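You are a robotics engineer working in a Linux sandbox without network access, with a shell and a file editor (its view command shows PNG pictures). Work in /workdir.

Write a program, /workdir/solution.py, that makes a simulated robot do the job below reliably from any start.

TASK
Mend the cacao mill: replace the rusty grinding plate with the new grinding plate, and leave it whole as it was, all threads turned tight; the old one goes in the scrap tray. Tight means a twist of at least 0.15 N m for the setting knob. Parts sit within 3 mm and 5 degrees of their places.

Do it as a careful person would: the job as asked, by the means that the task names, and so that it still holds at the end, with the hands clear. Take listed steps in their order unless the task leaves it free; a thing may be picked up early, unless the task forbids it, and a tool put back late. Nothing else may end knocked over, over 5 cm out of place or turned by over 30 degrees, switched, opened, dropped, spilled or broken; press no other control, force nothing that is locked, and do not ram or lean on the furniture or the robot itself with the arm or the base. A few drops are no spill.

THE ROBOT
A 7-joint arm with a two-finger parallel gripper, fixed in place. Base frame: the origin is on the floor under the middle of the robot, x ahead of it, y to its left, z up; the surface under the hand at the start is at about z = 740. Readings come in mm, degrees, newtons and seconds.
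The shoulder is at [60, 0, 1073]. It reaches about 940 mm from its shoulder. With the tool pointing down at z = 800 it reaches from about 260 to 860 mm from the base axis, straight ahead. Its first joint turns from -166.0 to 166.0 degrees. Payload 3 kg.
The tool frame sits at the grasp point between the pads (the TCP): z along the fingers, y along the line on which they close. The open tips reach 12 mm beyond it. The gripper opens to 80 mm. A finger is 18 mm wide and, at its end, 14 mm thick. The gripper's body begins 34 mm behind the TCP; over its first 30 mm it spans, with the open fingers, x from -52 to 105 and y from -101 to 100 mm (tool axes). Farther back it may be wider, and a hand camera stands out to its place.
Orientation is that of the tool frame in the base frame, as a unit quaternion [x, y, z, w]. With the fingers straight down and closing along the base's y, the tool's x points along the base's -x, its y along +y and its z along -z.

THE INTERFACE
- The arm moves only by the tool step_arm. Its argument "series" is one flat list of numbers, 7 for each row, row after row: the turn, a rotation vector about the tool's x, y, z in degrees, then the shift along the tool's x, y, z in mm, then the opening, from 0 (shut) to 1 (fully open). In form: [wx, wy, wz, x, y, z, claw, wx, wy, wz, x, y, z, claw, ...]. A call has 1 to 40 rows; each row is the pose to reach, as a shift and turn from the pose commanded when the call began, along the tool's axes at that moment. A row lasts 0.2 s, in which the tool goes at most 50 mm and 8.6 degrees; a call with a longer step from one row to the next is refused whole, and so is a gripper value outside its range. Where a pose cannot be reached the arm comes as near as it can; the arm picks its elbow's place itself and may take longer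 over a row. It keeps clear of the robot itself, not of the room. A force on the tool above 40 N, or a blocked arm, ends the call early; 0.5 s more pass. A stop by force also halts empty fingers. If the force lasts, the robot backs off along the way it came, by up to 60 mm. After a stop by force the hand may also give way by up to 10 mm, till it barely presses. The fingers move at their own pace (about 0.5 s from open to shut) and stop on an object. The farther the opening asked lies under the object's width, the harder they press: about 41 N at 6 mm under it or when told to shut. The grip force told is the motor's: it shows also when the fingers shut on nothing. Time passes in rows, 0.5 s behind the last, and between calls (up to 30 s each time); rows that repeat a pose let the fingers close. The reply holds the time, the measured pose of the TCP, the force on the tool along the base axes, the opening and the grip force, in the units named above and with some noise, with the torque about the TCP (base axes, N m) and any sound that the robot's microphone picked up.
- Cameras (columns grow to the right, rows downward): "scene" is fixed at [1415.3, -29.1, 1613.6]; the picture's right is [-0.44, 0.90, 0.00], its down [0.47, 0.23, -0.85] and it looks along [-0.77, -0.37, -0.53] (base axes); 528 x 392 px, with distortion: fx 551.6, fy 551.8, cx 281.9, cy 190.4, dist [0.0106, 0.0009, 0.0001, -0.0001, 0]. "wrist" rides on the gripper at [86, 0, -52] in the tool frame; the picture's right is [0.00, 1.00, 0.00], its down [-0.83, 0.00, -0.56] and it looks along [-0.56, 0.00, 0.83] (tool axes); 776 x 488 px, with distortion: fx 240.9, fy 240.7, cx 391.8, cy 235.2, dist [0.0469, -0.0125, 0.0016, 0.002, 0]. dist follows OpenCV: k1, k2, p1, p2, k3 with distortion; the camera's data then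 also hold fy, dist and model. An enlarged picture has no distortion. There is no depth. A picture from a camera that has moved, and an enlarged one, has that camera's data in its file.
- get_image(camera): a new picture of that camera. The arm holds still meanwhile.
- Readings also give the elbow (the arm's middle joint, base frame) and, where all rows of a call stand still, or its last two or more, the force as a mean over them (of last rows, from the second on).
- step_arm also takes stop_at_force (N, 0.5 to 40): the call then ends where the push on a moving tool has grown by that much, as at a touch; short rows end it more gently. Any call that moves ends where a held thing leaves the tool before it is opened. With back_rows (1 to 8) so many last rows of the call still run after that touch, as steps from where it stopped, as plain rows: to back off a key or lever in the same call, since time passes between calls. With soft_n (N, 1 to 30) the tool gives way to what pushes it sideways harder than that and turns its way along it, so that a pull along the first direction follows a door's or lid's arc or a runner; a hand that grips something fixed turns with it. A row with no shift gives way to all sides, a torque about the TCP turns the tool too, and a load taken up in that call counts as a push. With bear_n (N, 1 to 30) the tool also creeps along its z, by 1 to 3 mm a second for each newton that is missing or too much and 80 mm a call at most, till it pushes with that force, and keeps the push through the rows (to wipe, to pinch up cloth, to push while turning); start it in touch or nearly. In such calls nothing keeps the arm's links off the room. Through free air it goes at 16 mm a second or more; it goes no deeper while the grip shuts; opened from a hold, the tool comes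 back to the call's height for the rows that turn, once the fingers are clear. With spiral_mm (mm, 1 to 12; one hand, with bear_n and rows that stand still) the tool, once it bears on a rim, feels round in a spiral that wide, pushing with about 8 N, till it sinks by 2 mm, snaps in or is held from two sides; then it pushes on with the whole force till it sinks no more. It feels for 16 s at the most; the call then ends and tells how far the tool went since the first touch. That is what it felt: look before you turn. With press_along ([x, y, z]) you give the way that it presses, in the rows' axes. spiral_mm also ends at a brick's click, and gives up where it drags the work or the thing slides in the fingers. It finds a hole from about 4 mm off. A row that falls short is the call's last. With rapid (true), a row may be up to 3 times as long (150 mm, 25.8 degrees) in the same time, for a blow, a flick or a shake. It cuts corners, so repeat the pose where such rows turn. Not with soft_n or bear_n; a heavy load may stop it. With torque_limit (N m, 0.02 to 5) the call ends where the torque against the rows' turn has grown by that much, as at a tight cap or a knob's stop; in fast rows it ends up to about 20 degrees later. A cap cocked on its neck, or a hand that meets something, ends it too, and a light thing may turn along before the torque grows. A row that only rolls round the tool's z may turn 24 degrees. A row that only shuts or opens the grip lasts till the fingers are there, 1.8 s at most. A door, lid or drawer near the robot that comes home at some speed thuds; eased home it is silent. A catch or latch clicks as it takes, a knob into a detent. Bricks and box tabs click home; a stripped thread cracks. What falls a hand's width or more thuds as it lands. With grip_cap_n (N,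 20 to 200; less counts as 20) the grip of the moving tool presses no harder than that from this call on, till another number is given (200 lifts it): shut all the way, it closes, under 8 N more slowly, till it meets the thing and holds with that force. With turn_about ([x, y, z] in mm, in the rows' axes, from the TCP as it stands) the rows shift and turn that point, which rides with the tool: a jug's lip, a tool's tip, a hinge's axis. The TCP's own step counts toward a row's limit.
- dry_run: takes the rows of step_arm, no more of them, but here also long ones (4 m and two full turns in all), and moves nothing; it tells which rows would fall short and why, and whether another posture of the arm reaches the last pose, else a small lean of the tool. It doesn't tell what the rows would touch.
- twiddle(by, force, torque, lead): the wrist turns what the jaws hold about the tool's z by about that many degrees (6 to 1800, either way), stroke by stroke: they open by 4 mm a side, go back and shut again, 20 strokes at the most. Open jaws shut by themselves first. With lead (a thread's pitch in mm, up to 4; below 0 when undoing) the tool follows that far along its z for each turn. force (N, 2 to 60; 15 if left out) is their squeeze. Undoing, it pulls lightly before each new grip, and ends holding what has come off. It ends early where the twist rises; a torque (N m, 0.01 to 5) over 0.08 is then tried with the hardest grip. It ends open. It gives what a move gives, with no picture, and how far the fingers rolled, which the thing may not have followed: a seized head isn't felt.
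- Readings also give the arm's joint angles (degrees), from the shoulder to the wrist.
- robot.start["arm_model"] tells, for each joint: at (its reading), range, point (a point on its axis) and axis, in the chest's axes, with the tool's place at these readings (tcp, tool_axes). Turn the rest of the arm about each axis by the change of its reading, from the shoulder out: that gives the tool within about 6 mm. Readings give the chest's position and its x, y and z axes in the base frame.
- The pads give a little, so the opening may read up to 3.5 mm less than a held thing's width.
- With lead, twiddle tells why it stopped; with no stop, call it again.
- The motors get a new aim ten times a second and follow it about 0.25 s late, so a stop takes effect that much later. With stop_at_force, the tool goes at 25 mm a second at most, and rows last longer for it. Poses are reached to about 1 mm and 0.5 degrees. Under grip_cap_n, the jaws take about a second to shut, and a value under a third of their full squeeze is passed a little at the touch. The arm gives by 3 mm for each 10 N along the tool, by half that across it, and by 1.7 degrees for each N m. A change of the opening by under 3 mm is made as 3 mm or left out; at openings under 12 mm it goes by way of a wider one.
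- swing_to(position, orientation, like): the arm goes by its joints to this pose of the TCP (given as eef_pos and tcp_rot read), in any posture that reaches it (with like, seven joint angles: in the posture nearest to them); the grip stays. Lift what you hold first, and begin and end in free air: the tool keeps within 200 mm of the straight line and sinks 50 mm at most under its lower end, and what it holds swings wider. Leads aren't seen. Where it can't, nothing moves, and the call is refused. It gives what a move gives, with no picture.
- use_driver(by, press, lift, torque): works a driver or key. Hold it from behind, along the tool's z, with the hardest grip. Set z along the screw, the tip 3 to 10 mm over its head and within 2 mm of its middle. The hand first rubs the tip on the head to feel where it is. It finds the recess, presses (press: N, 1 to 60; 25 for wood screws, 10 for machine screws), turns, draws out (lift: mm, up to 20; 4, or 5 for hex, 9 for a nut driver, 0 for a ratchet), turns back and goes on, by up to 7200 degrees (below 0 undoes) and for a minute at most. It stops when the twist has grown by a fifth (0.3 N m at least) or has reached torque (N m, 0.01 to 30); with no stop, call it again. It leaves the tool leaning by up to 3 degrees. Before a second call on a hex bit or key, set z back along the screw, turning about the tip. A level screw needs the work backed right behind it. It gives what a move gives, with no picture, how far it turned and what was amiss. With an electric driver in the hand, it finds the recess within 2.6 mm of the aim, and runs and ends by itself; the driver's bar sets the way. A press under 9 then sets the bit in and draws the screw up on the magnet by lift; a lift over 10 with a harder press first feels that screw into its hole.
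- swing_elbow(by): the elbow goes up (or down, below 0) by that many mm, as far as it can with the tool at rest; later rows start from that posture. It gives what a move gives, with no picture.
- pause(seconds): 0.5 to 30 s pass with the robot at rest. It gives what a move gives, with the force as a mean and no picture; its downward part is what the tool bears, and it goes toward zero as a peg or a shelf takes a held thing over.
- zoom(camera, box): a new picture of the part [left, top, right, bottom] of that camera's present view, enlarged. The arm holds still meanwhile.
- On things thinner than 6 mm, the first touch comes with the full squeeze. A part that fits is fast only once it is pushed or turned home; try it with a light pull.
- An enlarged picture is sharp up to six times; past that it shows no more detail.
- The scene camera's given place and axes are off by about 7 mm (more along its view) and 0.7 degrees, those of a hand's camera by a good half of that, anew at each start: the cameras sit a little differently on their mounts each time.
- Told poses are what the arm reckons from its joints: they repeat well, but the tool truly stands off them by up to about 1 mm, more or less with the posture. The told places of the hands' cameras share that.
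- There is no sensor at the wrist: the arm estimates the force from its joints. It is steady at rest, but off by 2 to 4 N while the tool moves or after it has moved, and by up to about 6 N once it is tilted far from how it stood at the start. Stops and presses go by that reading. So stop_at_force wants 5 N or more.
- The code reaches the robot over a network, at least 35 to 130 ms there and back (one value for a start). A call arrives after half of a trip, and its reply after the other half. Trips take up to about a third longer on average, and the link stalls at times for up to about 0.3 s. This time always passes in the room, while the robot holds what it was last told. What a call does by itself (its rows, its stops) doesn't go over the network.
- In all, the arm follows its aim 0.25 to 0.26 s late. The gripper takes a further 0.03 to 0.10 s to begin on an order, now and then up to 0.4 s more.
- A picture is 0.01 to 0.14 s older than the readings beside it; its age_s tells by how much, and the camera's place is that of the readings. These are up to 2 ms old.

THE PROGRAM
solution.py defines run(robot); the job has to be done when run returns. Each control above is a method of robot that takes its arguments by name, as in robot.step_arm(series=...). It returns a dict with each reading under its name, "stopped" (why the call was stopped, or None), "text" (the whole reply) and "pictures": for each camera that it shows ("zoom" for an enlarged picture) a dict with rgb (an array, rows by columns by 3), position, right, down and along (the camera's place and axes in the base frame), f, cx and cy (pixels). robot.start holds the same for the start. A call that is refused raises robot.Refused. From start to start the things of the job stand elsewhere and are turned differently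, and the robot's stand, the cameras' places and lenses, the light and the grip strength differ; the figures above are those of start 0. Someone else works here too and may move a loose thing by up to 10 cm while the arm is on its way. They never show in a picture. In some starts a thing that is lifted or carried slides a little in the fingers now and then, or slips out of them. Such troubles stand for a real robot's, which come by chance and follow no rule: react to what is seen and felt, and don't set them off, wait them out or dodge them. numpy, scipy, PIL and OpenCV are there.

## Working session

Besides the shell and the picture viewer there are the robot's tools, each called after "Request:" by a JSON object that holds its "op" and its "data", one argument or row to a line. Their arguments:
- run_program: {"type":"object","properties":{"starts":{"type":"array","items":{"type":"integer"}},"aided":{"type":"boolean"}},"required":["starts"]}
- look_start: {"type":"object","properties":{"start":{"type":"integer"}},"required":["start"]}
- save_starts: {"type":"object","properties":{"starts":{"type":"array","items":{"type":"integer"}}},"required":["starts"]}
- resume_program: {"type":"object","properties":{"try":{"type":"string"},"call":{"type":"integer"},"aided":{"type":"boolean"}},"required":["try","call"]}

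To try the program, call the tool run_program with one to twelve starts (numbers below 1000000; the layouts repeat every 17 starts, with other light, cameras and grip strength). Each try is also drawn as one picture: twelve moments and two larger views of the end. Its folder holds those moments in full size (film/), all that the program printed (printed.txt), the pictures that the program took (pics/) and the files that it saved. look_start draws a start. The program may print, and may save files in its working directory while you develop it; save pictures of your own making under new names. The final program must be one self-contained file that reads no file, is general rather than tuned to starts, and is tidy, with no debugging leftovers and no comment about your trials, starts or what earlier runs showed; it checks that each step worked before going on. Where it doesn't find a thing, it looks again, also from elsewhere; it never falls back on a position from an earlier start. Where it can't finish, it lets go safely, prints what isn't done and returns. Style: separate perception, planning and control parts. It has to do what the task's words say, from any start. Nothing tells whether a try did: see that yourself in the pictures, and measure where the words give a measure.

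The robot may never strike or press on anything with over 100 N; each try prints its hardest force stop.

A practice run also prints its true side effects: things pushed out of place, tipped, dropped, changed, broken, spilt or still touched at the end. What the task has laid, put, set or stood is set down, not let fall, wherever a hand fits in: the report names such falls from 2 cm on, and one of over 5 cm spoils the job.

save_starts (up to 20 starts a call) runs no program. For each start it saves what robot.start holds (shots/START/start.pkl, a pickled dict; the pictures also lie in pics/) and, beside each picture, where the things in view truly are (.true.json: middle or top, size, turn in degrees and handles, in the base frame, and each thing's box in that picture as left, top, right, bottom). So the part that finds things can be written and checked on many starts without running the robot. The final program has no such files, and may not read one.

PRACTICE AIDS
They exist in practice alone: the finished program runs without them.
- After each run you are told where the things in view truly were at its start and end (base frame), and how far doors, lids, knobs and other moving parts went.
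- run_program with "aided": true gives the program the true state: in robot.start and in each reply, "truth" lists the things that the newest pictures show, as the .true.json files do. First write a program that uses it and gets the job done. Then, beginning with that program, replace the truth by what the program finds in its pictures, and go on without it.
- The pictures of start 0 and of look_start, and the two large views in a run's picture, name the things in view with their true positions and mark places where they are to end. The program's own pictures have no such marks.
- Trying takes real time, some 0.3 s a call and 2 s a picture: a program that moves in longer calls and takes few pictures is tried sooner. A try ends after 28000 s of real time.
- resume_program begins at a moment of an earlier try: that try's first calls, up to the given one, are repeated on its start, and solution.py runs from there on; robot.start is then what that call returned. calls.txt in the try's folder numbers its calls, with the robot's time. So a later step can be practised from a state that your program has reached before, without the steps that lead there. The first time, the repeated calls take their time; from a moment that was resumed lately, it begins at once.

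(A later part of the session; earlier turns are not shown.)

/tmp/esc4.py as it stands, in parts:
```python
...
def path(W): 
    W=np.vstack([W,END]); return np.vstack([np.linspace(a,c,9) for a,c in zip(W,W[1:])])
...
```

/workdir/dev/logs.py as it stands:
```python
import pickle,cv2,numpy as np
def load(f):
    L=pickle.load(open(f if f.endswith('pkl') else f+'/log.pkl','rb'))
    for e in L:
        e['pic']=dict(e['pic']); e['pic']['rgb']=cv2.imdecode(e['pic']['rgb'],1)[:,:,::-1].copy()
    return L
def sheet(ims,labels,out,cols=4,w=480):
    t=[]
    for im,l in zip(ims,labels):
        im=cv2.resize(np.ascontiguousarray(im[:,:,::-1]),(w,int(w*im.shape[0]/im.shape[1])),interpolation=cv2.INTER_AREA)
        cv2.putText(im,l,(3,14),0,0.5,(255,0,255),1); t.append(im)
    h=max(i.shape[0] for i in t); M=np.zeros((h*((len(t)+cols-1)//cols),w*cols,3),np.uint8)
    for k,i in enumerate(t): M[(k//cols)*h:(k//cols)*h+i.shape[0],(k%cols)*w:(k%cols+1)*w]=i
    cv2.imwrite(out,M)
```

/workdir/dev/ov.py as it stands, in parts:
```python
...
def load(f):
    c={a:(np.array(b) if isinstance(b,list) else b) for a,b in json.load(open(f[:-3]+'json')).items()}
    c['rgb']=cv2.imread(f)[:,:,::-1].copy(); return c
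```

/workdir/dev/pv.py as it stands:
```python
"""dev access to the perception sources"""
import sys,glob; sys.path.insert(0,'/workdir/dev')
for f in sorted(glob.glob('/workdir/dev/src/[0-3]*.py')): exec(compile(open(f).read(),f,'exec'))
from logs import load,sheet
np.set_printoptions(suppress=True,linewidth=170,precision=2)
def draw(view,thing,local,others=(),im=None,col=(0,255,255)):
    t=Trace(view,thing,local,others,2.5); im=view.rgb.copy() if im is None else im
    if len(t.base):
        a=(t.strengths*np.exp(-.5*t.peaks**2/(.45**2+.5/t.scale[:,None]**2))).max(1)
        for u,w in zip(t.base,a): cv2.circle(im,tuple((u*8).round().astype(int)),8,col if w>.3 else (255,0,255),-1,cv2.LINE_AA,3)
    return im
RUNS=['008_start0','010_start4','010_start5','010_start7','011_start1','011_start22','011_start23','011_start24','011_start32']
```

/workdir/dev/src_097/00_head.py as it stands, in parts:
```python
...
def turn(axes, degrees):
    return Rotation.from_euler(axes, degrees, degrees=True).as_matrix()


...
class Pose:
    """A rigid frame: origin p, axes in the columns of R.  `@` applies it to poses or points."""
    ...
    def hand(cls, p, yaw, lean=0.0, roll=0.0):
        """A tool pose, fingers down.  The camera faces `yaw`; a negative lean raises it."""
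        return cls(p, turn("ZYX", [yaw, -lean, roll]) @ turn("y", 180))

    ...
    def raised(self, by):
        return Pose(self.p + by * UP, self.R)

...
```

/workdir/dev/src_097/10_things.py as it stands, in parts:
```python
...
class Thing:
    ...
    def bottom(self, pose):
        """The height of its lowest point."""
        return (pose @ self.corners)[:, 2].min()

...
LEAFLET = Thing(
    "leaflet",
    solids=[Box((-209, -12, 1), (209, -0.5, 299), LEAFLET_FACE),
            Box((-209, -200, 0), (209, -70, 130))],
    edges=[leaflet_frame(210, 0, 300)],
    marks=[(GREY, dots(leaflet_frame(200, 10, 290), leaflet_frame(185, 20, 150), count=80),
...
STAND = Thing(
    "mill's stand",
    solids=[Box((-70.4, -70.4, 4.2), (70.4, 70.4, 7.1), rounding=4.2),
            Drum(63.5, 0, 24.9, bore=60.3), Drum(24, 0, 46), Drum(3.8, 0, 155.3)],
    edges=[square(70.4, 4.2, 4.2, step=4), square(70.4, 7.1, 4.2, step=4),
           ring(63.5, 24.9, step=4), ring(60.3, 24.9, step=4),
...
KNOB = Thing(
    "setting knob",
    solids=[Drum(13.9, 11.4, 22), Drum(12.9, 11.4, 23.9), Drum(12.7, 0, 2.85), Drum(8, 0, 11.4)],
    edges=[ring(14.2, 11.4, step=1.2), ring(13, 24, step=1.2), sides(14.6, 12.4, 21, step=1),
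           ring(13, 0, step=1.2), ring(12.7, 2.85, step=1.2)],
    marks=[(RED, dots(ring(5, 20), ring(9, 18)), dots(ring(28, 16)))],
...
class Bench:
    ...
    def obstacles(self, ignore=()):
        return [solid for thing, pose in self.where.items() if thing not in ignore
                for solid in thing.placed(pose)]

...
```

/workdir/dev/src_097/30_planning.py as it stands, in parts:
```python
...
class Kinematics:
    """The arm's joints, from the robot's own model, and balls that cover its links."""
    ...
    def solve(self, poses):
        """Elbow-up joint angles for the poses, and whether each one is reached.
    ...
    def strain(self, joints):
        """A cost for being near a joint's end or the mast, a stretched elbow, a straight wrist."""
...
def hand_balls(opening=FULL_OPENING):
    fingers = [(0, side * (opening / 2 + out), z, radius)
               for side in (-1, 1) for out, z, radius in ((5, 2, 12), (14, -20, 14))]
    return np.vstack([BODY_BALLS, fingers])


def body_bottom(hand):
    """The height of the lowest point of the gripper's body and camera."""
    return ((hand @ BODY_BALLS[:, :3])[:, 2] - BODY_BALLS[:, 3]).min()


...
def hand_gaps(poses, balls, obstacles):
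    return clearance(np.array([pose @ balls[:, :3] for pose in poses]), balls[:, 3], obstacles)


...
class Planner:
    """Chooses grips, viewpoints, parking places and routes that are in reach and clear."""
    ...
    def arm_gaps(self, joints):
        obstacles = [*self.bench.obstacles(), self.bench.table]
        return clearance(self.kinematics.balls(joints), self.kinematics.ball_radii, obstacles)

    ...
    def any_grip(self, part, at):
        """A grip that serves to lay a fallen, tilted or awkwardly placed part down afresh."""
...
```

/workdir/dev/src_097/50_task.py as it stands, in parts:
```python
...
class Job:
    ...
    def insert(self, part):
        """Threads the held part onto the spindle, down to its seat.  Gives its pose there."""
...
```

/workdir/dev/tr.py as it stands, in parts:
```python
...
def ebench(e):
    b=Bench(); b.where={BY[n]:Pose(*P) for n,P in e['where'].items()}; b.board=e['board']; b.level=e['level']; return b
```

```bash
cd /workdir; cat dev/src/10_things.py; sed -n 1,60p dev/parkmc.py; sed -n 1,60p dev/calfit.py
```

```text
# =================================================================================================
# The things of the job.  Each has its origin under its axis, and z up as it sits on the mill.
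# =================================================================================================

CAMERA_AT = np.array([86.0, 0.0, -52.0])    # in the tool frame
FINGER_LENGTH = 34.0    # from the gripper's body to the grasp point
FULL_OPENING = 80.0
TRAY_OPENING = 66.0     # frees a plate, yet fits between the tray's walls
TABLE_Z, BOARD_THICKNESS, TRAY_FLOOR, STAND_DECK = 740.0, 12.0, 4.0, 11.0
SPINDLE_TOP, KNOB_THREAD, THREAD_PITCH = 156.0, 7.5, 1.25
UPRIGHT = 8.0       # the most that a part may tilt and still count as standing
ANY_YAW = tuple(range(0, 360, 15))

# Hues: the logarithms of red and of blue over green.  DARK has that of lightness before them.
WOOD, GREEN, YELLOW, GREY = (0.17, -0.3), (-0.45, -0.25), (0.1, -0.9), (0.0, 0.03)
RED, RUST, COPPER, BRASS = (0.9, 0.05), (0.5, -0.2), (0.65, -0.5), (0.25, -0.7)
DARK = (2.7, 0.2, 0.0)


@dataclass(eq=False)
class Thing:
    """The shape and the looks of a thing, and how it is handled."""

    name: str
    solids: list
    edges: list                 # its outline in pictures
    marks: list                 # (hue, points that have it, points that don't)
    symmetry: float = 90.0      # the turn about z that leaves it the same; 0 for any
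    seat: float = 0.0           # height of its origin on the mill, over the board
    grip_height: float = 0.0
    width: float = 0.0          # between the fingers
    grip_yaws: tuple = ()
    leans: tuple = (0,)         # of the hand that takes it; the first is the best
    handles: tuple = ()         # other places at which it can be taken, from any side
    balls: tuple = ()           # (x, y, z, radius) of balls that cover it
    footprint: tuple = ()       # (x, y, radius) of discs that cover what it stands on
    tumbles: tuple = ((), ())   # the pitches and the rolls at which it may lie after a fall
    blobs: tuple = ()           # (hue, radius) of the patches that it shows however it lies

    def outline(self, eye):
        """Points and tangents of the edges; round bars show theirs where the sight grazes them."""
        rows = np.vstack(self.edges)
        rows = np.vstack([rows, rows[rows[:, 6] > 0] * [1, 1, 1, 1, 1, 1, -1]])
        points, tangents, radii = rows[:, :3], rows[:, 3:6], rows[:, 6:]
        aside = np.cross(tangents, eye - points)
        sine = np.clip(radii / (np.linalg.norm(aside, axis=1, keepdims=True) + 1e-6), -1, 1)
        toward = np.cross(unit(aside), tangents)
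        return points + radii * (unit(aside) * np.sqrt(1 - sine ** 2) + toward * sine), tangents

    def placed(self, pose):
        return [solid.placed(pose) for solid in self.solids]

    def bottom(self, pose):
        """The height of its lowest point."""
        return (pose @ self.corners)[:, 2].min()

    def corners(self):
        return np.vstack([solid.corners() for solid in self.solids])

    @property
    def bounds(self):
        """The lowest and the highest corner of a box round it."""
        return np.array([self.corners.min(axis=0), self.corners.max(axis=0)])

    @property
    def middle(self):
        return self.bounds.mean(axis=0)

    @property
    def opening(self):
        """How wide the fingers come at it."""
        return min(FULL_OPENING, self.width + 24)


def plate(name, hue, height):
    return Thing(
        name,
        solids=[Drum(27.9, 0, height - 0.1)],
        edges=[ring(27.9, 0), ring(27.9, height), sides(27.9, 1, 14), square(9.45, height, step=1)],
        marks=[(hue, dots(ring(18, height), ring(24, height)), dots(ring(42, 6)))],
        seat=46, grip_height=17, width=55.4, grip_yaws=ANY_YAW, leans=(-42,),
        balls=((17, 0, 8, 13), (-17, 0, 8, 13), (0, 17, 8, 13), (0, -17, 8, 13)),
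        footprint=((0, 0, 28),), tumbles=(range(0, 76, 15), (0,)), blobs=((hue, 26),))


def leaflet_frame(half, low, high):
    """The edges of a rectangle on the leaflet's leaning face."""
    corners = [(-half, 0, low), (half, 0, low), (half, 0, high), (-half, 0, high)]
    return loop(LEAFLET_FACE @ corners, step=6)


LEAFLET_FACE = Pose(R=turn("x", 28))
LEAFLET = Thing(
    "leaflet",
    solids=[Box((-209, -12, 1), (209, -0.5, 299), LEAFLET_FACE),
            Box((-209, -200, 0), (209, -70, 130))],
    edges=[leaflet_frame(210, 0, 300)],
    marks=[(GREY, dots(leaflet_frame(200, 10, 290), leaflet_frame(185, 20, 150), count=80),
            dots(leaflet_frame(228, -18, 318), count=40))],
    symmetry=360)

TRAY = Thing(
    "scrap tray",
    solids=[Box((57.2, -58, 0), (59.8, 58, 19.8), Pose(R=turn("z", side)))
            for side in range(0, 360, 90)],
    edges=[square(60, 20, step=3), square(57, 20, step=3), square(59, 0, step=3)],
    marks=[(YELLOW, dots(square(52, 8), square(30, 4), count=48), dots(square(76, 8), count=32))])

STAND = Thing(
    "mill's stand",
    solids=[Box((-70.4, -70.4, 4.2), (70.4, 70.4, 7.1), rounding=4.2),
            Drum(63.5, 0, 24.9, bore=60.3), Drum(24, 0, 46), Drum(3.8, 0, 155.3)],
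    edges=[square(70.4, 4.2, 4.2, step=4), square(70.4, 7.1, 4.2, step=4),
           ring(63.5, 24.9, step=4), ring(60.3, 24.9, step=4),
           sides(4, 66, 140, step=3), ring(3, SPINDLE_TOP, step=1)],
    marks=[(GREEN, dots(square(66, 10), ring(50, 11), count=48), dots(square(90, 3), count=32))])

KNOB = Thing(
    "setting knob",
    solids=[Drum(13.9, 11.4, 22), Drum(12.9, 11.4, 23.9), Drum(12.7, 0, 2.85), Drum(8, 0, 11.4)],
    edges=[ring(14.2, 11.4, step=1.2), ring(13, 24, step=1.2), sides(14.6, 12.4, 21, step=1),
           ring(13, 0, step=1.2), ring(12.7, 2.85, step=1.2)],
    marks=[(RED, dots(ring(5, 20), ring(9, 18)), dots(ring(28, 16)))],
    symmetry=0, seat=141, grip_height=21, width=28.3, grip_yaws=ANY_YAW,
    balls=((0, 0, 12, 17),), footprint=((0, 0, 15),),
    tumbles=(range(0, 181, 15), (0,)), blobs=((RED, 13), (BRASS, 13)))

CRANK = Thing(
    "crank",
    solids=[Box((-14.55, -14.55, 0.4), (14.55, 14.55, 14.8), rounding=0.4),
            Box((15, -7.9, 0), (87, 7.9, 5.1)), Drum(11.4, 8, 45, pose=Pose((82.1, 0, 0)))],
    edges=[square(14.55, 0.4, 0.4), square(14.55, 14.8, 0.4), square(8.66, 15.2),
           uprights(14.55, 1, 15, 0.4), sides(11.5, 16, 38, x=82.1),
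           *(line((16, y, z), (84, y, z), step=2.5) for y in (-7.9, 7.9) for z in (0, 5.1))],
    marks=[(GREY, dots(square(12, 14), *(line((18, y, 5), (64, y, 5)) for y in (-3, 3)), count=32),
            dots(line((-20, -27, 5), (64, -20, 5)), line((-20, 27, 5), (64, 20, 5))))],
    symmetry=360, seat=125, grip_height=14, width=29.4, grip_yaws=(0, 180),
    handles=((82.1, 0, 30),),
    balls=((0, 0, 12, 20), (30, 0, 5, 10), (55, 0, 5, 10), (81, 0, 10, 15), (81, 0, 35, 15)),
    footprint=((0, 0, 21), (42, 0, 14), (81, 0, 14)),
    tumbles=((-25, -8, 8, 25), range(-135, 136, 15)), blobs=((GREY, 14),))

# The runner is carried by its square end, with the hopper riding loose on its collar.
RUNNER = Thing(
    "runner",
    solids=[Drum(27.9, 0, 15.2), Drum(21, 16, 42), Drum(26, 36, 48, bore=20),
            Drum(29.2, 47, 55.8, bore=26.75), Drum(12, 0, 61.3),
            Box((-7, -7, 60), (7, 7, 73.8), rounding=1)],
    edges=[ring(27.9, 0), ring(27.9, 15.2), sides(27.9, 0, 15.2), ring(12.05, 61.3),
           square(7, 73.8, 1, step=1), ring(5, 74.8, step=1.2), uprights(7, 64, 74, 1)],
    marks=[(DARK, dots(ring(23, 56), ring(16, 56)), dots(ring(42, 56)))],
    seat=62, grip_height=76, width=15.7, grip_yaws=(0, 90, 180, 270), leans=(0, 10, -10, 18, -18),
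    balls=tuple((x, y, z, 16) for x, y in ((16, 0), (-16, 0), (0, 16), (0, -16)) for z in (14, 42)),
    footprint=((0, 0, 30),), tumbles=(range(0, 41, 10), (0,)), blobs=((COPPER, 22),))

HOPPER = Thing(
    "hopper",
    solids=RUNNER.solids, edges=[ring(29.5, 55.85), ring(26.75, 55.85)], marks=RUNNER.marks,
    symmetry=0, grip_height=54, width=59, grip_yaws=ANY_YAW)
COCKED = [Pose(3 * heading(yaw) + 3 * UP, tipped(yaw, 9.5)) for yaw in range(0, 360, 45)]

TOPPLED = Thing(
    "toppled hopper",
    solids=[Drum(22.6, 16, 44), Drum(25.5, 34, 44), Drum(29.2, 43, 55.8), Drum(22, 0, 12),
            Drum(10, 0, 66)],
    edges=[*HOPPER.edges, ring(23, 16), sides(23, 17, 26, step=1), sides(29.5, 44, 56, step=1),
           *(sides(23 + 0.38 * (z - 26), z - 1, z + 1) for z in range(27, 44, 2))],
    marks=[], symmetry=0, tumbles=(range(50, 131, 10), (0,)))

OLD_PLATE = plate("rusty plate", RUST, 15.4)
NEW_PLATE = plate("new plate", GREY, 14.85)
PLATES = (OLD_PLATE, NEW_PLATE)


class Bench:
    """Where the things are believed to be."""

    HOVER = 45.0

    def __init__(self):
        self.where = {}
        self.level = TABLE_Z + BOARD_THICKNESS      # the top of the work board
        self.board = None           # rows of (outward direction, offset) for the board's edges
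        self.crank_turn = 0.0       # how the crank is to stand against the stand
        self.fallen = set()         # the parts that may be lying anyhow

    def note(self, thing, pose):
        """Takes a new sighting in; the stand carries its parts along."""
        if thing is STAND and STAND in self.where:
            motion = pose @ self.where[STAND].inverse()
            self.where.update({part: motion @ self.where[part] for part in self.mill})
        self.where[thing] = pose
        if self.on_spindle(pose):
            self.fallen.discard(thing)

    def take(self, part):
        """Notes that a part has gone into the fingers."""
        del self.where[part]
        self.fallen.discard(part)

    @property
    def mill(self):
        """The stand and the parts that are on it."""
        return [thing for thing, pose in self.where.items() if self.on_spindle(pose)]

    @property
    def table(self):
        return Box((-2e3, -2e3, 0), (2e3, 2e3, self.level))

    def obstacles(self, ignore=()):
        return [solid for thing, pose in self.where.items() if thing not in ignore
                for solid in thing.placed(pose)]

    def margins(self, points):
        """How far inside each of the board's edges the points lie."""
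        return -(points[..., :2] @ self.board[:, :2].T + self.board[:, 2])

    def on_spindle(self, pose):
        return apart(pose.p, self.where[STAND].p) < 10

    def covers(self, thing, point, half):
        """Whether a point lies over a square about a thing's axis."""
        return thing in self.where and np.abs(self.where[thing].inverse() @ point)[:2].max() < half

    def floor(self, point):
        """The height of the top that lies under a point."""
        if self.covers(TRAY, point, 45):
            return self.level + TRAY_FLOOR
        if self.covers(STAND, point, 72):
            return self.level + STAND_DECK
        return self.level - BOARD_THICKNESS if self.margins(point).min() < 0 else self.level

    def seats(self, part):
        """The poses in which a part sits right on the mill."""
        stand = self.where[STAND]
        yaw = stand.yaw + self.crank_turn
        if part is CRANK and RUNNER in self.where:
            yaw += wrap(self.where[RUNNER].yaw - yaw, 90)
        yaws = [yaw] if part in (CRANK, RUNNER) else stand.yaw + np.arange(0, 360, 90)
        return [Pose.level(stand.p + part.seat * UP, yaw) for yaw in yaws]

    def is_seated(self, part):
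        pose = self.where.get(part)
        if pose is None or pose.tilt >= UPRIGHT or not self.on_spindle(pose):
            return False
        return any(abs(pose.p[2] - seat.p[2]) < 2.5
                   and (not part.symmetry or abs(wrap(pose.yaw - seat.yaw)) < 4)
                   for seat in self.seats(part))

    def lies_in_tray(self, part):
        pose = self.where.get(part)
        return pose is not None and pose.tilt < UPRIGHT and self.covers(TRAY, pose.p, 45)

    def is_toppled(self, part):
        """Whether it is the runner, lying on its side.  Its pose is then that of its hopper."""
        return part is RUNNER and self.where[part].tilt > 45

    def headroom(self, part, pose):
        """How far a part at this pose has to rise before it may move sideways."""
        if self.on_spindle(pose):
            return max(self.HOVER, self.level + SPINDLE_TOP + 12 - pose.p[2])
        return max(self.HOVER, part.bounds[1, 2] - part.grip_height + 25)

    def rests(self, thing, guess):
        """The poses in which a thing that shows about at `guess` can be standing."""
        def level(z):
            return Pose.level((*guess.p[:2], z), guess.yaw)

        if thing is STAND:
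            return [guess]
        if self.on_spindle(guess):
            return [level(self.level + thing.seat + rise) for rise in (0, 7, 14, 21)]
        if thing is not TRAY and self.floor(guess.p) > self.level:
            return [level(self.floor(guess.p))]

        # On the board, beside it, or leaning on its edge.
        margins, radius = self.margins(guess.p), thing.bounds[1, 1]
        inside, outward = margins.min(), self.board[margins.argmin()]
        table, poses = self.level - BOARD_THICKNESS, []
        if inside > -10:
            poses.append(level(self.level))
        if inside < 10 - radius:
            poses.append(level(table))
        if -radius - 10 < inside < 10 and radius > 20:
            sine = BOARD_THICKNESS / (radius + np.clip(-inside, 0, radius))
            tilt = tipped(azimuth(outward), math.degrees(math.asin(sine)))
            poses.append(Pose(level(table + radius * sine).p, tilt @ guess.R))
        return poses

    def tumbles(self, thing, point):
        """The poses in which a fallen thing can lie or lean, with its middle over a point."""
        floor, poses = self.floor(point), []
        for angles in itertools.product(range(0, 360, 10), *thing.tumbles):
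            R = turn("ZYX", angles)
            pose = Pose(point - R @ thing.middle, R)
            poses.append(pose.raised(floor - thing.bottom(pose)))
        return poses


"""how often the parking plan runs into a dead end, with noise and with things moved about"""
import os; os.environ['OMP_NUM_THREADS']='1'; os.environ['OPENBLAS_NUM_THREADS']='1'
import sys,glob; sys.path.insert(0,'/workdir/dev')
SRC=os.environ.get('SRC','src')
for f in sorted(glob.glob(f'/workdir/dev/{SRC}/[0-3]*.py')): exec(compile(open(f).read(),f,'exec'))
import pickle,time
from multiprocessing import Pool
BY={t.name:t for t in (KNOB,CRANK,RUNNER,OLD_PLATE,NEW_PLATE,TRAY,STAND,LEAFLET,HOPPER)}
D=pickle.load(open('/workdir/dev/layouts.pkl','rb'))
MOVE=float(os.environ.get('MOVE',0)); N=int(os.environ.get('N',4))
def one(a):
    lay,seed=a; r=np.random.default_rng(1000*lay+seed); d,st,e=D[lay]; K=Kinematics(st)
    b=Bench(); b.where={BY[n]:Pose(*P) for n,P in e['where'].items()}; b.board=e['board'].copy(); b.level=e['level']; pl=Planner(K,b); S=b.where[STAND]
    b.board[:,2]+=r.normal(0,3,4)
    for th in (TRAY,NEW_PLATE): b.where[th]=b.where[th].shifted(np.r_[r.normal(0,1.5,2),0])
    if MOVE:
        th=(TRAY,NEW_PLATE)[r.integers(2)]; R=th.bounds[1,1]*(1.3 if th is TRAY else 1)
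        for _ in range(100):
            p=b.where[th].shifted(r.uniform(30,MOVE)*heading(r.uniform(0,360)))
            if b.margins(p.p).min()>th.bounds[1,1] and min(o.distance(p.p[None]+5*UP)[0] for o in b.obstacles((th,)))>R+10 and not b.covers(TRAY if th is NEW_PLATE else STAND,p.p,60): b.where[th]=Pose.level(np.r_[p.p[:2],b.level],p.yaw); break
    b.crank_turn=wrap(b.where[CRANK].yaw-S.yaw)
    n=b.board[np.argmax(b.board[:,:2]@(S.p-b.where[LEAFLET].p)[:2])]
    now=Pose(e['p'],e['R']); hold=Pose(*e['held'][1:]); now=Pose.hand(now.p,K.middle_yaw(now.p)+r.uniform(80,100))
    cost=lambda part,at,hand: pl.handling(part,[at],[hand])[0]
    C={}; stage=''; t=time.process_time()
    try:
        for part in (KNOB,CRANK,RUNNER):
            stage='park '+part.name
            if part is not KNOB:
                at=b.where[part]; g=pl.grip(part,now); hold=g.inverse()@at; b.take(part); now=g.raised(b.headroom(part,at))
            p=pl.parking(part,now,hold); now=p@hold.inverse(); C['p'+part.name[-4:]]=cost(part,p,now)
            fp=np.array(part.footprint); feet=p@(fp*(1,1,0))
            C['gap'+part.name[-4:]]=clearance(feet+5*UP,fp[:,2],b.obstacles()); C['edge'+part.name[-4:]]=(b.margins(feet).min(-1)-fp[:,2]).min(); C['r'+part.name[-4:]]=apart(p.p,K.shoulder)
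            b.note(part,p)
            if part is KNOB: C['front']=-(p.p[:2]@n[:2]+n[2])
        stage='old'; at=b.where[OLD_PLATE]; g=pl.grip(OLD_PLATE,now); C['old']=cost(OLD_PLATE,at,g); hold=g.inverse()@at; b.take(OLD_PLATE); C['relay']=0
        p=pl.tray_place(g,hold)
        if p is None:
            stage='old relay'; C['relay']+=1; at=pl.parking(OLD_PLATE,g,hold); b.note(OLD_PLATE,at); g=pl.any_grip(OLD_PLATE,at); hold=g.inverse()@at; b.take(OLD_PLATE); p=pl.tray_place(g,hold)
        b.note(OLD_PLATE,p); now=p@hold.inverse()
        for part in (NEW_PLATE,RUNNER,CRANK,KNOB):
            stage='fit '+part.name; at=b.where[part]; g=pl.grip(part,now,b.seats(part)); laid=[]
            while g is None and len(laid)<4:
                g=pl.any_grip(part,at); hold=g.inverse()@at; b.take(part); at=pl.parking(part,g,hold,laid); b.note(part,at); laid.append(at); C['relay']+=1
                g=pl.grip(part,now,b.seats(part),len(laid))
            C['f'+part.name[-4:]]=cost(part,at,g); hold=g.inverse()@at; b.take(part); s=pl.seat(part,g,hold); now=s@hold.inverse(); b.note(part,s)
        stage=''
    except Exception as x: stage+=' '+type(x).__name__
    return lay,stage,C
if __name__=='__main__':
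    lays=[int(a) for a in sys.argv[1:]] or sorted(D)
    R=Pool(2).map(one,[(l,s) for l in lays for s in range(N)],1)
    for l in lays:
        rs=[r for r in R if r[0]==l]; lo=lambda k:min([r[2][k] for r in rs if k in r[2]],default=np.nan); hi=lambda k:max([r[2][k] for r in rs if k in r[2]],default=np.nan)
        print('%2d front %3.0f | knob c%4.1f | crank g%3.0f e%3.0f r%3.0f c%4.1f | runner g%3.0f e%3.0f r%3.0f c%4.1f | old %4.1f new %4.1f relay %.1f'%(l,lo('front'),hi('pknob'),lo('gaprank'),lo('edgerank'),hi('rrank'),hi('prank'),lo('gapnner'),lo('edgenner'),hi('rnner'),hi('pnner'),hi('old'),hi('flate'),np.mean([r[2].get('relay',0) for r in rs])),[r[1] for r in rs if r[1]])
    print('dead ends',sum(bool(r[1]) for r in R),'of',len(R))
"""replays the calibration fit from a clean run's saved pictures"""
import sys; sys.path.insert(0,'/workdir/dev')
from tr import *
from PIL import Image
def pic(d,name):
    j=json.load(open(f'{d}/pics/{name}.json')); j['rgb']=np.array(Image.open(f'{d}/pics/{name}.png').convert('RGB')); return j
TOLD=Pose(CAMERA_AT,np.column_stack([[0,1,0],unit(np.array([-.83,0,-.56])),unit(np.array([-.56,0,.83]))]))
def view(d,name,mount=Pose(),cast=(0,0)):
    p=pic(d,name); cam=View(p).camera; return View(p,mount,hand_solids(cam@TOLD.inverse(),80),cast)
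def bench_at(mill,v):
    b=Bench(); b.note(STAND,mill); b.crank_turn=spot_crank_turn(v,mill)
    for part in (OLD_PLATE,RUNNER,CRANK,KNOB): b.note(part,b.seats(part)[0])
    return b
if __name__=='__main__':
    d='/workdir/runs/087_start651'
    for w,z,names in (('004','005',('010','014','017','021')),('028','029',('034','038','041','045')),('085','086',('090','093','097','100'))):
        try: v=view(d,w+'_wrist')
        except FileNotFoundError: print('no',w); continue
        mill=spot_mill(v,grid(np.array([517,655,752.]),200,6),least=.25); b=bench_at(mill,v)
        others=b.obstacles(ignore=(STAND,))
        stand,s=refit(view(d,z+'_zoom'),STAND,mill,(12,12,0,0,0,7),others,reach=19.2); b.note(STAND,stand); others=b.obstacles(ignore=(STAND,))
        print('spot',mill.p,mill.yaw,'confirm',stand.p,round(stand.yaw,1),round(s,2))
        vs=[view(d,n+'_zoom') for n in names]
        for x in vs:
            p,s=refit(x,STAND,stand,(14,14,14,0,0,3),others,reach=20); print('   ',p.p-stand.p,round(p.yaw-stand.yaw,1),round(s,2))
        m,st,s=fit_mount(vs,stand,others); print('  mount',m.p,Rotation.from_matrix(m.R).as_rotvec(degrees=True),st.p,round(st.yaw,2),round(s,3))
```

```bash
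cd /workdir; sed -n 400,490p dev/src/30_planning.py; sed -n 420,568p dev/src/20_perception.py
```

```text
    def tray_place(self, now, hold):
        """The best place in the tray for the held rusty plate; or None."""
        places, costs = self.tray_places(hold)
        costs += self.effort([place @ hold.inverse() for place in places], now)
        return places[int(costs.argmin())] if costs.min() < self.AWKWARD else None

    def seat(self, part, now, hold):
        """The seat that the held part can best be brought to; or None."""
        seats = self.bench.seats(part)
        hands = [seat @ hold.inverse() for seat in seats]
        costs = self.handling(part, seats, hands) + self.effort(hands, now)
        return seats[int(costs.argmin())] if np.isfinite(costs).any() else None

    # --- How to get there.  A waypoint is (x, y, z, yaw, lean, roll). ---

    def route(self, start, start_yaw, goal, balls):
        """Tool poses along the shortest clear way, one for a row."""
        first = np.r_[start.p, start_yaw, start.hand_angles[1:]]
        last = np.r_[goal.p, self.kinematics.wound_yaw(goal), goal.hand_angles[1:]]
        obstacles = [*self.bench.obstacles(), self.bench.table]
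        end_gaps = np.minimum(hand_gaps([start, goal], balls, obstacles) - 2, 10)
        least_bend = min(50, self.kinematics.solve([start, goal])[0][:, 3].min() - 3)

        @functools.cache
        def is_clear(a, b):
            steps = np.linspace(a, b, 2 + int(self.rows(np.subtract(b, a)) * 2))
            poses = [Pose.hand(step[:3], *step[3:]) for step in steps]
            wanted = self.ROUTE_GAP
            for end, gap in zip((first, last), end_gaps):
                away = np.hypot(*(steps - end)[:, :2].T) + np.abs(steps - end)[:, 3:].sum(axis=1)
                wanted = np.minimum(wanted, gap + 0.15 * away)
            if (hand_gaps(poses, balls, obstacles) < wanted).any():
                return False
            joints, reached = self.kinematics.solve(poses[::-2])
            smooth = np.abs(np.diff(joints, axis=0)).max(initial=0) < 30
            return (smooth and reached.all() and joints[:, 3].min() > least_bend
                    and self.arm_gaps(joints).min() > self.ARM_GAP)

        def sidestep(end):
            """The waypoint at or beside an end of the route that has the most room over it."""
            steps = [end + np.r_[60 * heading(yaw), 0, 0, 0] for yaw in range(0, 360, 45)]
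            steps = [end] + [step for step in steps if is_clear(tuple(end), tuple(step))]
            room = [hand_gaps([Pose.hand(step[:3] + rise * UP, *step[3:])
                               for rise in range(20, 240, 20)], balls, obstacles).min()
                    for step in steps]
            return steps[np.minimum(room, 2 * self.ROUTE_GAP).argmax()]

        def candidates():
            yield from self.ways(first, last)
            for way in self.ways(sidestep(first), sidestep(last)):
                yield [first, *way, last]

        for way in candidates():
            legs = [(a, b) for a, b in zip(way, way[1:]) if (a != b).any()]
            if all(is_clear(tuple(a), tuple(b)) for a, b in legs):
                return [pose for a, b in legs for pose in self.leg(a, b)]
        raise NoWay("no clear route")

    def ways(self, first, last):
        """Lists of waypoints that go up, across (perhaps round a corner) and down; short first."""
        up, middle = np.r_[UP, 0, 0, 0], (first + last) / 2
        outward = np.r_[heading(self.kinematics.bearing(middle[:3])), 0, 0, 0]
        corners = [[]] + [[middle * [1, 1, 1, 1, lean, 1] + rise * up + out * outward]
                          for rise in (0, 60, 120, 200, 300) for out in (0, -70, -150, 70)
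                          for lean in (1, 0)]
        lifts = (0, 20, 45, 80, 120, 170, 230)
        ways = [np.array([first, first + rise * up, *corner, last + fall * up, last])
                for corner in corners for rise in lifts for fall in lifts]
        ways.sort(key=lambda way: sum(map(self.rows, np.diff(way, axis=0))) + 4 * len(way))
        return ways

    @staticmethod
    def rows(change):
        """How many rows the change between two waypoints takes at travelling speed."""
        return max(np.linalg.norm(change[:3]) / 28, np.abs(change[3:]).sum() / 7.5)

    def leg(self, first, last):
        """Poses from one waypoint to the next, easing in and out."""
        middles = np.arange(math.ceil(self.rows(last - first)) + 2) + 0.5
        steps = np.minimum(np.minimum(middles, middles[::-1]), 2)
        shares = np.cumsum(steps) / steps.sum()
        return [Pose.hand(at[:3], *at[3:]) for at in first + shares[:, None] * (last - first)]


    FAIRLY_SURE, SURE, VERY_SURE = 0.35, 0.45, 0.55     # supports

    def __init__(self, robot, arm, bench):
        self.robot, self.arm, self.bench = robot, arm, bench
        self.lens = View(robot.start["pictures"]["wrist"])
        self.told = arm.pose.inverse() @ self.lens.camera   # the hand's camera in the tool frame
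        self.mount, self.cast = Pose(), (0, 0)

    def view(self, picture, with_load=True):
        arm = self.arm
        near = hand_solids(arm.pose, arm.opening)
        if arm.held and with_load:
            near += arm.held.placed(arm.pose @ arm.hold)
        return View(picture, self.mount, near, self.cast)

    def scene(self):
        return View(self.robot.get_image(camera="scene")["pictures"]["scene"])

    def wide(self):
        return self.view(self.robot.get_image(camera="wrist")["pictures"]["wrist"])

    def close(self, thing, pose, slack, any_turn=False):
        """An enlarged picture of the thing at the pose, with `slack` mm to spare round it."""
        low, high = thing.bounds + [[-slack], [slack]]
        if any_turn:
            low, high = np.r_[-high[0], -high[0], low[2]], np.r_[high[0], high[0], high[2]]
        corners = Box(low, high, pose).corners()
        camera, size = self.arm.pose @ self.told @ self.mount, self.lens.size
        pixels = np.clip(self.lens.pixels(camera.inverse() @ corners), 0, size)
        half = size / 2 * np.clip((np.ptp(pixels, axis=0) / size).max() * 0.9, 1 / 6, 0.98)
        middle = np.clip((pixels.min(axis=0) + pixels.max(axis=0)) / 2, half, size - half)
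        box = [int(side) for side in (*(middle - half), *(middle + half))]
        picture = self.robot.zoom(camera="wrist", box=box)["pictures"]["zoom"]
        return self.view(picture, with_load=thing is not self.arm.held)

    def measure(self, thing, guesses, slack, any_turn=False, least=SURE):
        """The thing's pose, if it is within about `slack` mm of one of the guesses; else None."""
        view = self.close(thing, guesses[0], slack, any_turn)
        others = self.bench.obstacles(ignore=(RUNNER if thing is HOPPER else thing,))
        findings = []
        for guess in guesses:
            rock = 5 if guess.tilt > UPRIGHT else 0
            rise = 4 if rock or len(guesses) > 1 else 1
            spread = (slack, slack, 0 if thing is STAND else rise,
                      rock, 4 if thing is CRANK else rock, 7 if thing.symmetry else 0)
            findings.append(refit(view, thing, guess, spread, others, reach=1.6 * slack))
        pose, support = best(findings)
        if any_turn and thing in (*PLATES, RUNNER, CRANK):
            threaded = guesses if len(guesses) > 1 and self.bench.on_spindle(guesses[0]) else []
            pose, support = best_turn(view, thing, [pose, *threaded], others)
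        if thing in (TRAY, STAND):
            least = self.FAIRLY_SURE
        return pose if support > least and looks_right(view, thing, pose) else None

    def measure_fallen(self, part, guess, any_way=False):
        """The pose of a fallen part that lies about as guessed, or any way round there; or None."""
        bench, view = self.bench, self.close(part, guess, 30 if any_way else 10, any_way)
        others = bench.obstacles(ignore=(part,))
        if any_way:
            pose, support = best(rummage(view, shape, bench.tumbles(shape, guess.p), others)
                                 for shape in ((RUNNER, TOPPLED) if part is RUNNER else (part,)))
        else:
            shape = TOPPLED if bench.is_toppled(part) else part
            pose, support = refit_loosely(view, shape, guess, others)
        least = self.VERY_SURE if any_way else self.SURE
        if support < least or not looks_right(view, part, pose):
            return None

        # The knob's outline tells its distance poorly, but it has to lie on something.
        sight = unit(pose.p - view.camera.p)
        slide = (bench.floor(pose @ part.middle) - part.bottom(pose)) / min(sight[2], -0.1)
        return pose.shifted(slide * sight) if part is KNOB and abs(slide) < 9 else pose

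    def note(self, thing, pose):
        """Notes the thing's pose, if one was found.  Tells whether it was."""
        if pose:
            self.bench.note(thing, pose)
        return pose is not None

    def confirm(self, thing, slack=6, any_turn=False):
        """Measures a thing where it is believed to be.  Tells whether it is there."""
        guess = self.bench.where[thing]
        if thing in self.bench.fallen:
            return self.note(thing, self.measure_fallen(thing, guess))
        return self.note(thing, self.measure(thing, [guess], slack, any_turn))

    def search(self, thing, near, radius):
        """Looks for a thing on the spindle and round `near`.  Tells whether it is found."""
        bench, view = self.bench, self.wide()
        shows_turn, fallen = thing in (STAND, TRAY, CRANK), thing in bench.fallen
        step = max(5, radius / 70, thing.bounds[1, 1] / 8)
        centres = grid(np.r_[near[:2], bench.level], radius, step)
        centres = centres[bench.margins(centres).min(axis=1) > -120]
        others = bench.obstacles(ignore=bench.mill if thing is STAND else (thing,))

        def likely(marks, yaws=(0,)):
            return [guess for guess, _ in spot(view, marks, centres, yaws, count=12)
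                    if not view.hides(guess.p[None] + 15 * UP, others)[0]]

        guesses = likely(thing.marks, range(0, int(thing.symmetry), 10) if shows_turn else (0,))[:4]
        before = bench.where.get(thing, Pose())
        if thing.seat and apart(before.p, bench.where[STAND].p) < 60:
            guesses.insert(0, Pose.level(bench.where[STAND].p, before.yaw))
        elif thing in (STAND, TRAY) and thing in bench.where:
            guesses.insert(0, before)
        for guess in guesses:
            turned = wrap(guess.yaw - before.yaw, thing.symmetry) if shows_turn else 0
            rests = bench.rests(thing, Pose.level(guess.p, before.yaw + turned))
            least = self.VERY_SURE if fallen and not bench.on_spindle(guess) else self.SURE
            pose = self.measure(thing, rests, 12, any_turn=True, least=least)
            if (pose and view.holds(view.project(pose @ thing.middle), 20)
                    and view.share_seen(pose @ dots(*thing.edges), others) > 0.25):
                return self.note(thing, pose)
        return fallen and any(self.note(thing, self.measure_fallen(thing, guess, any_way=True))
                              for patch in thing.blobs for guess in likely(blob(*patch))[:2])

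    def hopper(self, about):
        """The hopper's pose, straight or cocked on the runner's collar; or None."""
        return self.measure(HOPPER, [about] + [about @ cocked for cocked in COCKED], 4)

    def held_part(self):
        """How the held part sits in the fingers now, or None if that can't be made out."""
        part, hold = self.arm.held, self.arm.hold
        view = self.close(part, self.arm.pose @ hold, 8)
        back, others = (self.told @ self.mount).inverse(), self.bench.obstacles()

        def slid(x):
            return Pose().nudged((*x[:3], 0, x[3], 0)) @ hold.spun(x[4])

        def fitted(pitch):
            spread = (6, 1.5, 6, pitch, 3 if part in PLATES else 0)
            return Fit([(view, part, others, lambda x: back @ slid(x))], spread, reach=12)

        straight, pitched = fitted(0), fitted(14)
        fit = pitched if pitched.support > straight.support + 0.04 else straight
        centred = fit.unknowns * (1, 0, 1, 1, 1)    # the fingers keep it in their middle
        return slid(centred) if fit.support > self.SURE else None

    def is_bare(self, part, pose):
        """Whether the board is free where the held part is to stand, as far as that is in sight."""
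        bench, view = self.bench, self.wide()
        view.hand_mask = cv2.dilate(view.hand_mask, np.ones((15, 15)))  # the part may have slid
        points = np.vstack([grid(pose @ (x, y, 0), radius + 15, 5)
                            for x, y, radius in part.footprint])
        wood, shown = view.shows_wood(points[None], 0.15)
        shown &= ~view.hides(points, bench.obstacles()) & (bench.margins(points).min(axis=-1) > 6)
        return (shown & ~wood).sum() <= 4 + 0.1 * shown.sum()
```

View /workdir/runs/097_start687/pics/391_zoom.png

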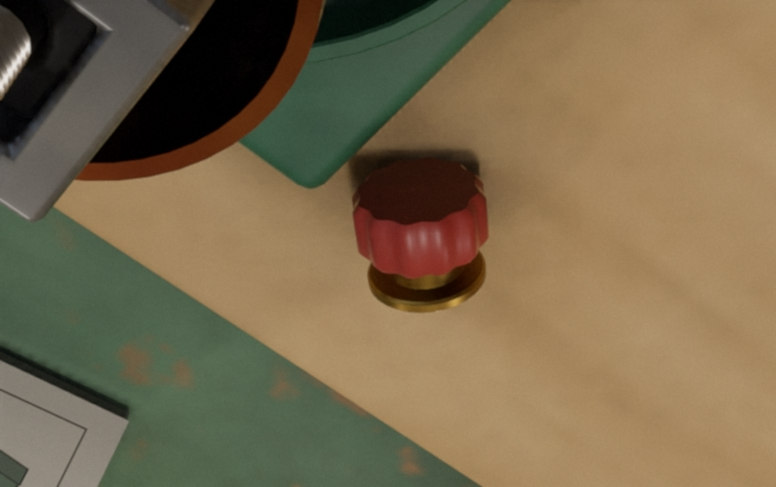

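```bash
cd /workdir; cat dev/tr.py | head -40; python - <<'E'
import pickle,json
D=pickle.load(open('dev/layouts.pkl','rb'))
d,st,e=D[687%17]; print(d); print({k:(v[0].round() ) for k,v in e['where'].items()}); print(e['board'], e['level'])
print(json.load(open('runs/097_start687/pics/391_zoom.json')))
E
sed -n 1,40p dev/fallsim.py
```

```text
"""truth helpers for perception tests"""
from pv import *
import pickle,json,glob
from logs import sheet
TN={KNOB:'setting knob',CRANK:'mill crank',RUNNER:'mill runner',OLD_PLATE:'rusty grinding plate',NEW_PLATE:'grinding plate',TRAY:'scrap tray',STAND:'cacao mill stand',LEAFLET:'leaflet'}
TC={HOPPER:(0,0,36),KNOB:(0,0,12),CRANK:(39.5,0,23),RUNNER:(0,0,37.5),OLD_PLATE:(0,0,8),NEW_PLATE:(0,0,8),TRAY:(0,0,10),STAND:(0,0,78)}
def true(T,th,myaw):
    if th is LEAFLET: t=T['leaflet']; return Pose.level(t['centre'][:2]+[740],t['yaw']+180)@Pose((0,96,0))
    if th is TRAY: t=T['scrap']; return Pose.level(t['top'][:2]+[752],t['yaw'])
    t=T[TN[th]]; R=turn('z',t['yaw'])
    if th is CRANK: R=R@turn('y',t['tilt'])
    if th is NEW_PLATE and t['tilt']>3: R=Rotation.from_rotvec(-t['tilt']*heading(myaw),degrees=True).as_matrix()@R
    return Pose(np.array(t['centre'])-R@TC[th],R)
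def shot(i):
    s=pickle.load(open(f'/workdir/shots/{i}/start.pkl','rb')); T={}
    for f in glob.glob(f'/workdir/shots/{i}/pics/*.true.json'):
        for t in json.load(open(f))['things']: T[t['name']]=t
    return s,T
def fingers(e):
    T=Pose(e['p'],e['R']); o=e['opening']/2; out=[]
    for s in (1,-1):
        F=T@Pose(R=np.diag([1,s,1]))
        out+=[Box((-10,o-1,-12),(11,o+16,13),F),Box((-12,o+5,-22),(12,o+28,0),F),Box((-12,o+14,-40),(14,o+45,-15),F)]
    return out+[Box((-30,-101,-100),(22,101,-33),T)]
CAL=pickle.load(open('/workdir/dev/cal2.pkl','rb'))[0]
BY={t.name:t for t in (*TN,HOPPER)}
def rlog(r): return load(glob.glob(f'/workdir/runs/{r}*')[0] if not r.startswith('/') else r)
def eview(e,load=True):
    T=Pose(e['p'],e['R']); near=hand_solids(T,e['opening'])
    if e['held'] and load: near+=BY[e['held'][0]].placed(T@Pose(*e['held'][1:]))
    return View(e['pic'],Pose(*e['mount']),near,e['cast'])
def ebench(e):
    b=Bench(); b.where={BY[n]:Pose(*P) for n,P in e['where'].items()}; b.board=e['board']; b.level=e['level']; return b
truth
{"mill's stand": array([503., 581., 752.]), 'rusty plate': array([503., 581., 798.]), 'runner': array([503., 581., 814.]), 'crank': array([503., 581., 877.]), 'scrap tray': array([673., 355., 752.]), 'new plate': array([737., 449., 752.]), 'leaflet': array([687., 694., 741.])}
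[[-7.07106781e-01  7.07106781e-01 -4.53154329e+02]
 [ 7.07106781e-01  7.07106781e-01 -8.88503751e+02]
 [-7.07106781e-01 -7.07106781e-01  5.62503751e+02]
 [ 7.07106781e-01 -7.07106781e-01 -3.42845671e+02]] 752
{'position': [451.9, 524.6, 999.7], 'right': [-0.9995, 0.0311, 0.0011], 'down': [0.0263, 0.8256, 0.5637], 'along': [0.0166, 0.5634, -0.826], 'f': 1292.7, 'cx': 512.1, 'cy': 204.8, 'age_s': 0.025}
"""parts fallen at random spots round the mill: can the planner fetch them and lay them down again?"""
from plansim import *
import time,collections
def balls_for(opening,part=None,hold=None):
    balls=hand_balls(opening)
    if part: l=np.array(part.balls,float); balls=np.vstack([balls,np.c_[hold@l[:,:3],l[:,3]]])
    return balls
def case(a):
    lay,name,seed=a; part=BY[name]; r=np.random.default_rng([lay,seed])
    d,st,e=D[lay]; K=Kinematics(st); b=ebench(e); pl=Planner(K,b); S=b.where[STAND]; b.crank_turn=wrap(b.where[CRANK].yaw-S.yaw)
    now=unwound(K,Pose(e['p'],e['R'])); hold=Pose(*e['held'][1:])
    for p in (KNOB,CRANK,RUNNER,OLD_PLATE):
        if p is not KNOB:
            at=b.where[p]; g=pl.grip(p,now); hold=g.inverse()@at; b.take(p); now=g.raised(b.headroom(p,at))
        if p is part: break
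        pk=pl.parking(p,now,hold); b.note(p,pk); now=pk@hold.inverse()
    goal=(pl.tray_place(now,hold) or Pose(b.where[TRAY].p)) if part is OLD_PLATE else pl.parking(part,now,hold)
    for _ in range(999):
        c=S.p+r.uniform(0.1,1)*(goal.p-S.p)+r.normal(0,45 if part is KNOB else 25,3); c[2]=b.level
        tilt={KNOB:r.choice([0,90,90,180,180])}.get(part,0)
        at=Pose(c,turn('ZY',(r.uniform(0,360),tilt))); at=at.raised(b.floor(c)-part.bottom(at))
        if b.margins(c).min()>10 and clearance((at@part.corners)[None]+1*UP,0,b.obstacles())[0]>0.5 and apart(c,S.p)>80: break
    b.note(part,at); b.fallen.add(part); tag='%d %s %d at %s tilt %d'%(lay,name,seed,(at.p-S.p).round(),tilt); t0=time.time()
    stage='grip'
    try:
        for k in range(4):
            stage='grip'; g=pl.any_grip(part,at); above=g.raised(b.headroom(part,at))
            stage='route in'; pl.route(now,K.wound_yaw(now),above,balls_for(part.opening-10))
            hold=g.inverse()@at; b.take(part); now=above
            stage='parking'; at=(pl.tray_place(now,hold) if part is OLD_PLATE else None) or pl.parking(part,now,hold); goal=(at@hold.inverse()).raised(b.headroom(part,at))
            stage='route out'; pl.route(now,K.wound_yaw(now),goal,balls_for(part.width,part,hold)); now=goal
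            if at.tilt<25: break
            lie=Pose(at.p,turn('ZY',(azimuth(at.R[:,2]),90 if at.tilt<135 else 180))) if at.tilt>40 else Pose.level(at.p,0)
            at=lie.raised(b.level-part.bottom(lie)); b.note(part,at); b.fallen.add(part)
            if at.tilt<1: break
        else: return 'loop',tag,time.time()-t0
    except Trouble as t: return stage+'%d'%k,tag,time.time()-t0
    return 'ok',tag,time.time()-t0
if __name__=='__main__':
    name={'k':KNOB,'c':CRANK,'r':RUNNER,'o':OLD_PLATE}[sys.argv[1]].name
```

```bash
cd /workdir; sed -n 40,60p dev/fallsim.py; sed -n 1,25p dev/plansim.py; cat > /tmp/k687.py <<'E'
import sys; sys.path.insert(0,'/workdir/dev')
from plansim import *
d,st,e=D[7]; K=Kinematics(st); b=ebench(e); pl=Planner(K,b); S=b.where[STAND]
print('leaflet',b.where[LEAFLET].p,b.where[LEAFLET].yaw)
for az in (75,80,85,90,95,100):
    R=turn('ZY',(az+180,87)); at=Pose(np.array([479,695,765.])-R@KNOB.middle,R); at=at.raised(752-KNOB.bottom(at))
    b.where[KNOB]=at; b.fallen.add(KNOB)
    try: g=pl.any_grip(KNOB,at); print(az,'ok',np.round(g.hand_angles))
    except Trouble as t: print(az,t)
az=88
R=turn('ZY',(az+180,87)); at=Pose(np.array([479,695,765.])-R@KNOB.middle,R); at=at.raised(752-KNOB.bottom(at)); b.where[KNOB]=at
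c=at@(0,0,21)
for yaw in range(-180,180,15):
  for lean in (-60,-45,-30,-15,0,15,30,45,60):
    h=Pose.hand(c,yaw,lean); 
    if body_bottom(h)<757: continue
    j,r=K.solve([h,h.raised(45)]); gap=hand_gaps([h,h.raised(45)],hand_balls(42),b.obstacles((KNOB,))); ag=pl.arm_gaps(j)
    if r.all() and gap.min()>-3 and ag.min()>10: print(yaw,lean,'hand',gap.round(),'arm',ag.round(),'strain',K.strain(j).round(1),'elbow',j[:,3].round())
E
python /tmp/k687.py
```

```text
    name={'k':KNOB,'c':CRANK,'r':RUNNER,'o':OLD_PLATE}[sys.argv[1]].name
    R=Pool(2).map(case,[(l,name,s) for l in sorted(D) for s in range(int(sys.argv[2]))],1)
    print(name,collections.Counter(r[0] for r in R),'max time %.0f'%max(r[2] for r in R))
    for r in R:
        if r[0]!='ok': print('  ',r[0],r[1],'%.0fs'%r[2])
"""for each layout: where the parts are parked, and what the later grips cost"""
import sys; sys.path.insert(0,'/workdir/dev')
from tr import *
import pv, os
from multiprocessing import Pool
BY[LEAFLET.name]=LEAFLET
np.set_printoptions(suppress=True,precision=0,linewidth=200)
CACHE='/workdir/dev/layouts.pkl'
def gather():
    D={}
    for d in sorted(glob.glob('/workdir/runs/0[4-8]*'),reverse=True):
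        lay=int(d.split('start')[1])%17
        if lay in D or not os.path.exists(d+'/rec.pkl'): continue
        if 'Done: find' not in open(d+'/printed.txt').read(): continue
        L=pickle.load(open(d+'/log.pkl','rb')); es=[e for e in L if e['held'] and e['held'][0]==KNOB.name]
        if not es or len(es[0]['board'])!=4: continue
        st,_=pickle.load(open(d+'/rec.pkl','rb')); st.pop('pictures'); e=dict(es[0]); e.pop('pic'); D[lay]=(d,st,e)
    pickle.dump(D,open(CACHE,'wb'))
if not os.path.exists(CACHE): gather()
D=pickle.load(open(CACHE,'rb'))
def unwound(K,now):
    off=wrap(now.hand_angles[0]-K.middle_yaw(now.p)); return Pose.hand(now.p,K.middle_yaw(now.p)+np.clip(off,-90,90))
def one(lay):
    d,st,e=D[lay]; K=Kinematics(st); b=ebench(e); pl=Planner(K,b); S=b.where[STAND]
    b.crank_turn=wrap(b.where[CRANK].yaw-S.yaw)
leaflet [687. 694. 741.] 135.0
75 no clear way to take the setting knob
80 no clear way to take the setting knob
85 no clear way to take the setting knob
90 no clear way to take the setting knob
95 no clear way to take the setting knob
100 no clear way to take the setting knob
-60 0 hand [ 3. 21.] arm [24. 56.] strain [inf inf] elbow [31. 34.]
-45 0 hand [ 5. 24.] arm [24. 56.] strain [inf  4.] elbow [30. 34.]
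-30 0 hand [-1. 24.] arm [24. 56.] strain [inf  3.] elbow [30. 34.]
135 0 hand [5. 8.] arm [24. 56.] strain [inf  3.] elbow [30. 35.]
150 0 hand [-1. 24.] arm [24. 56.] strain [inf  3.] elbow [30. 35.]
```

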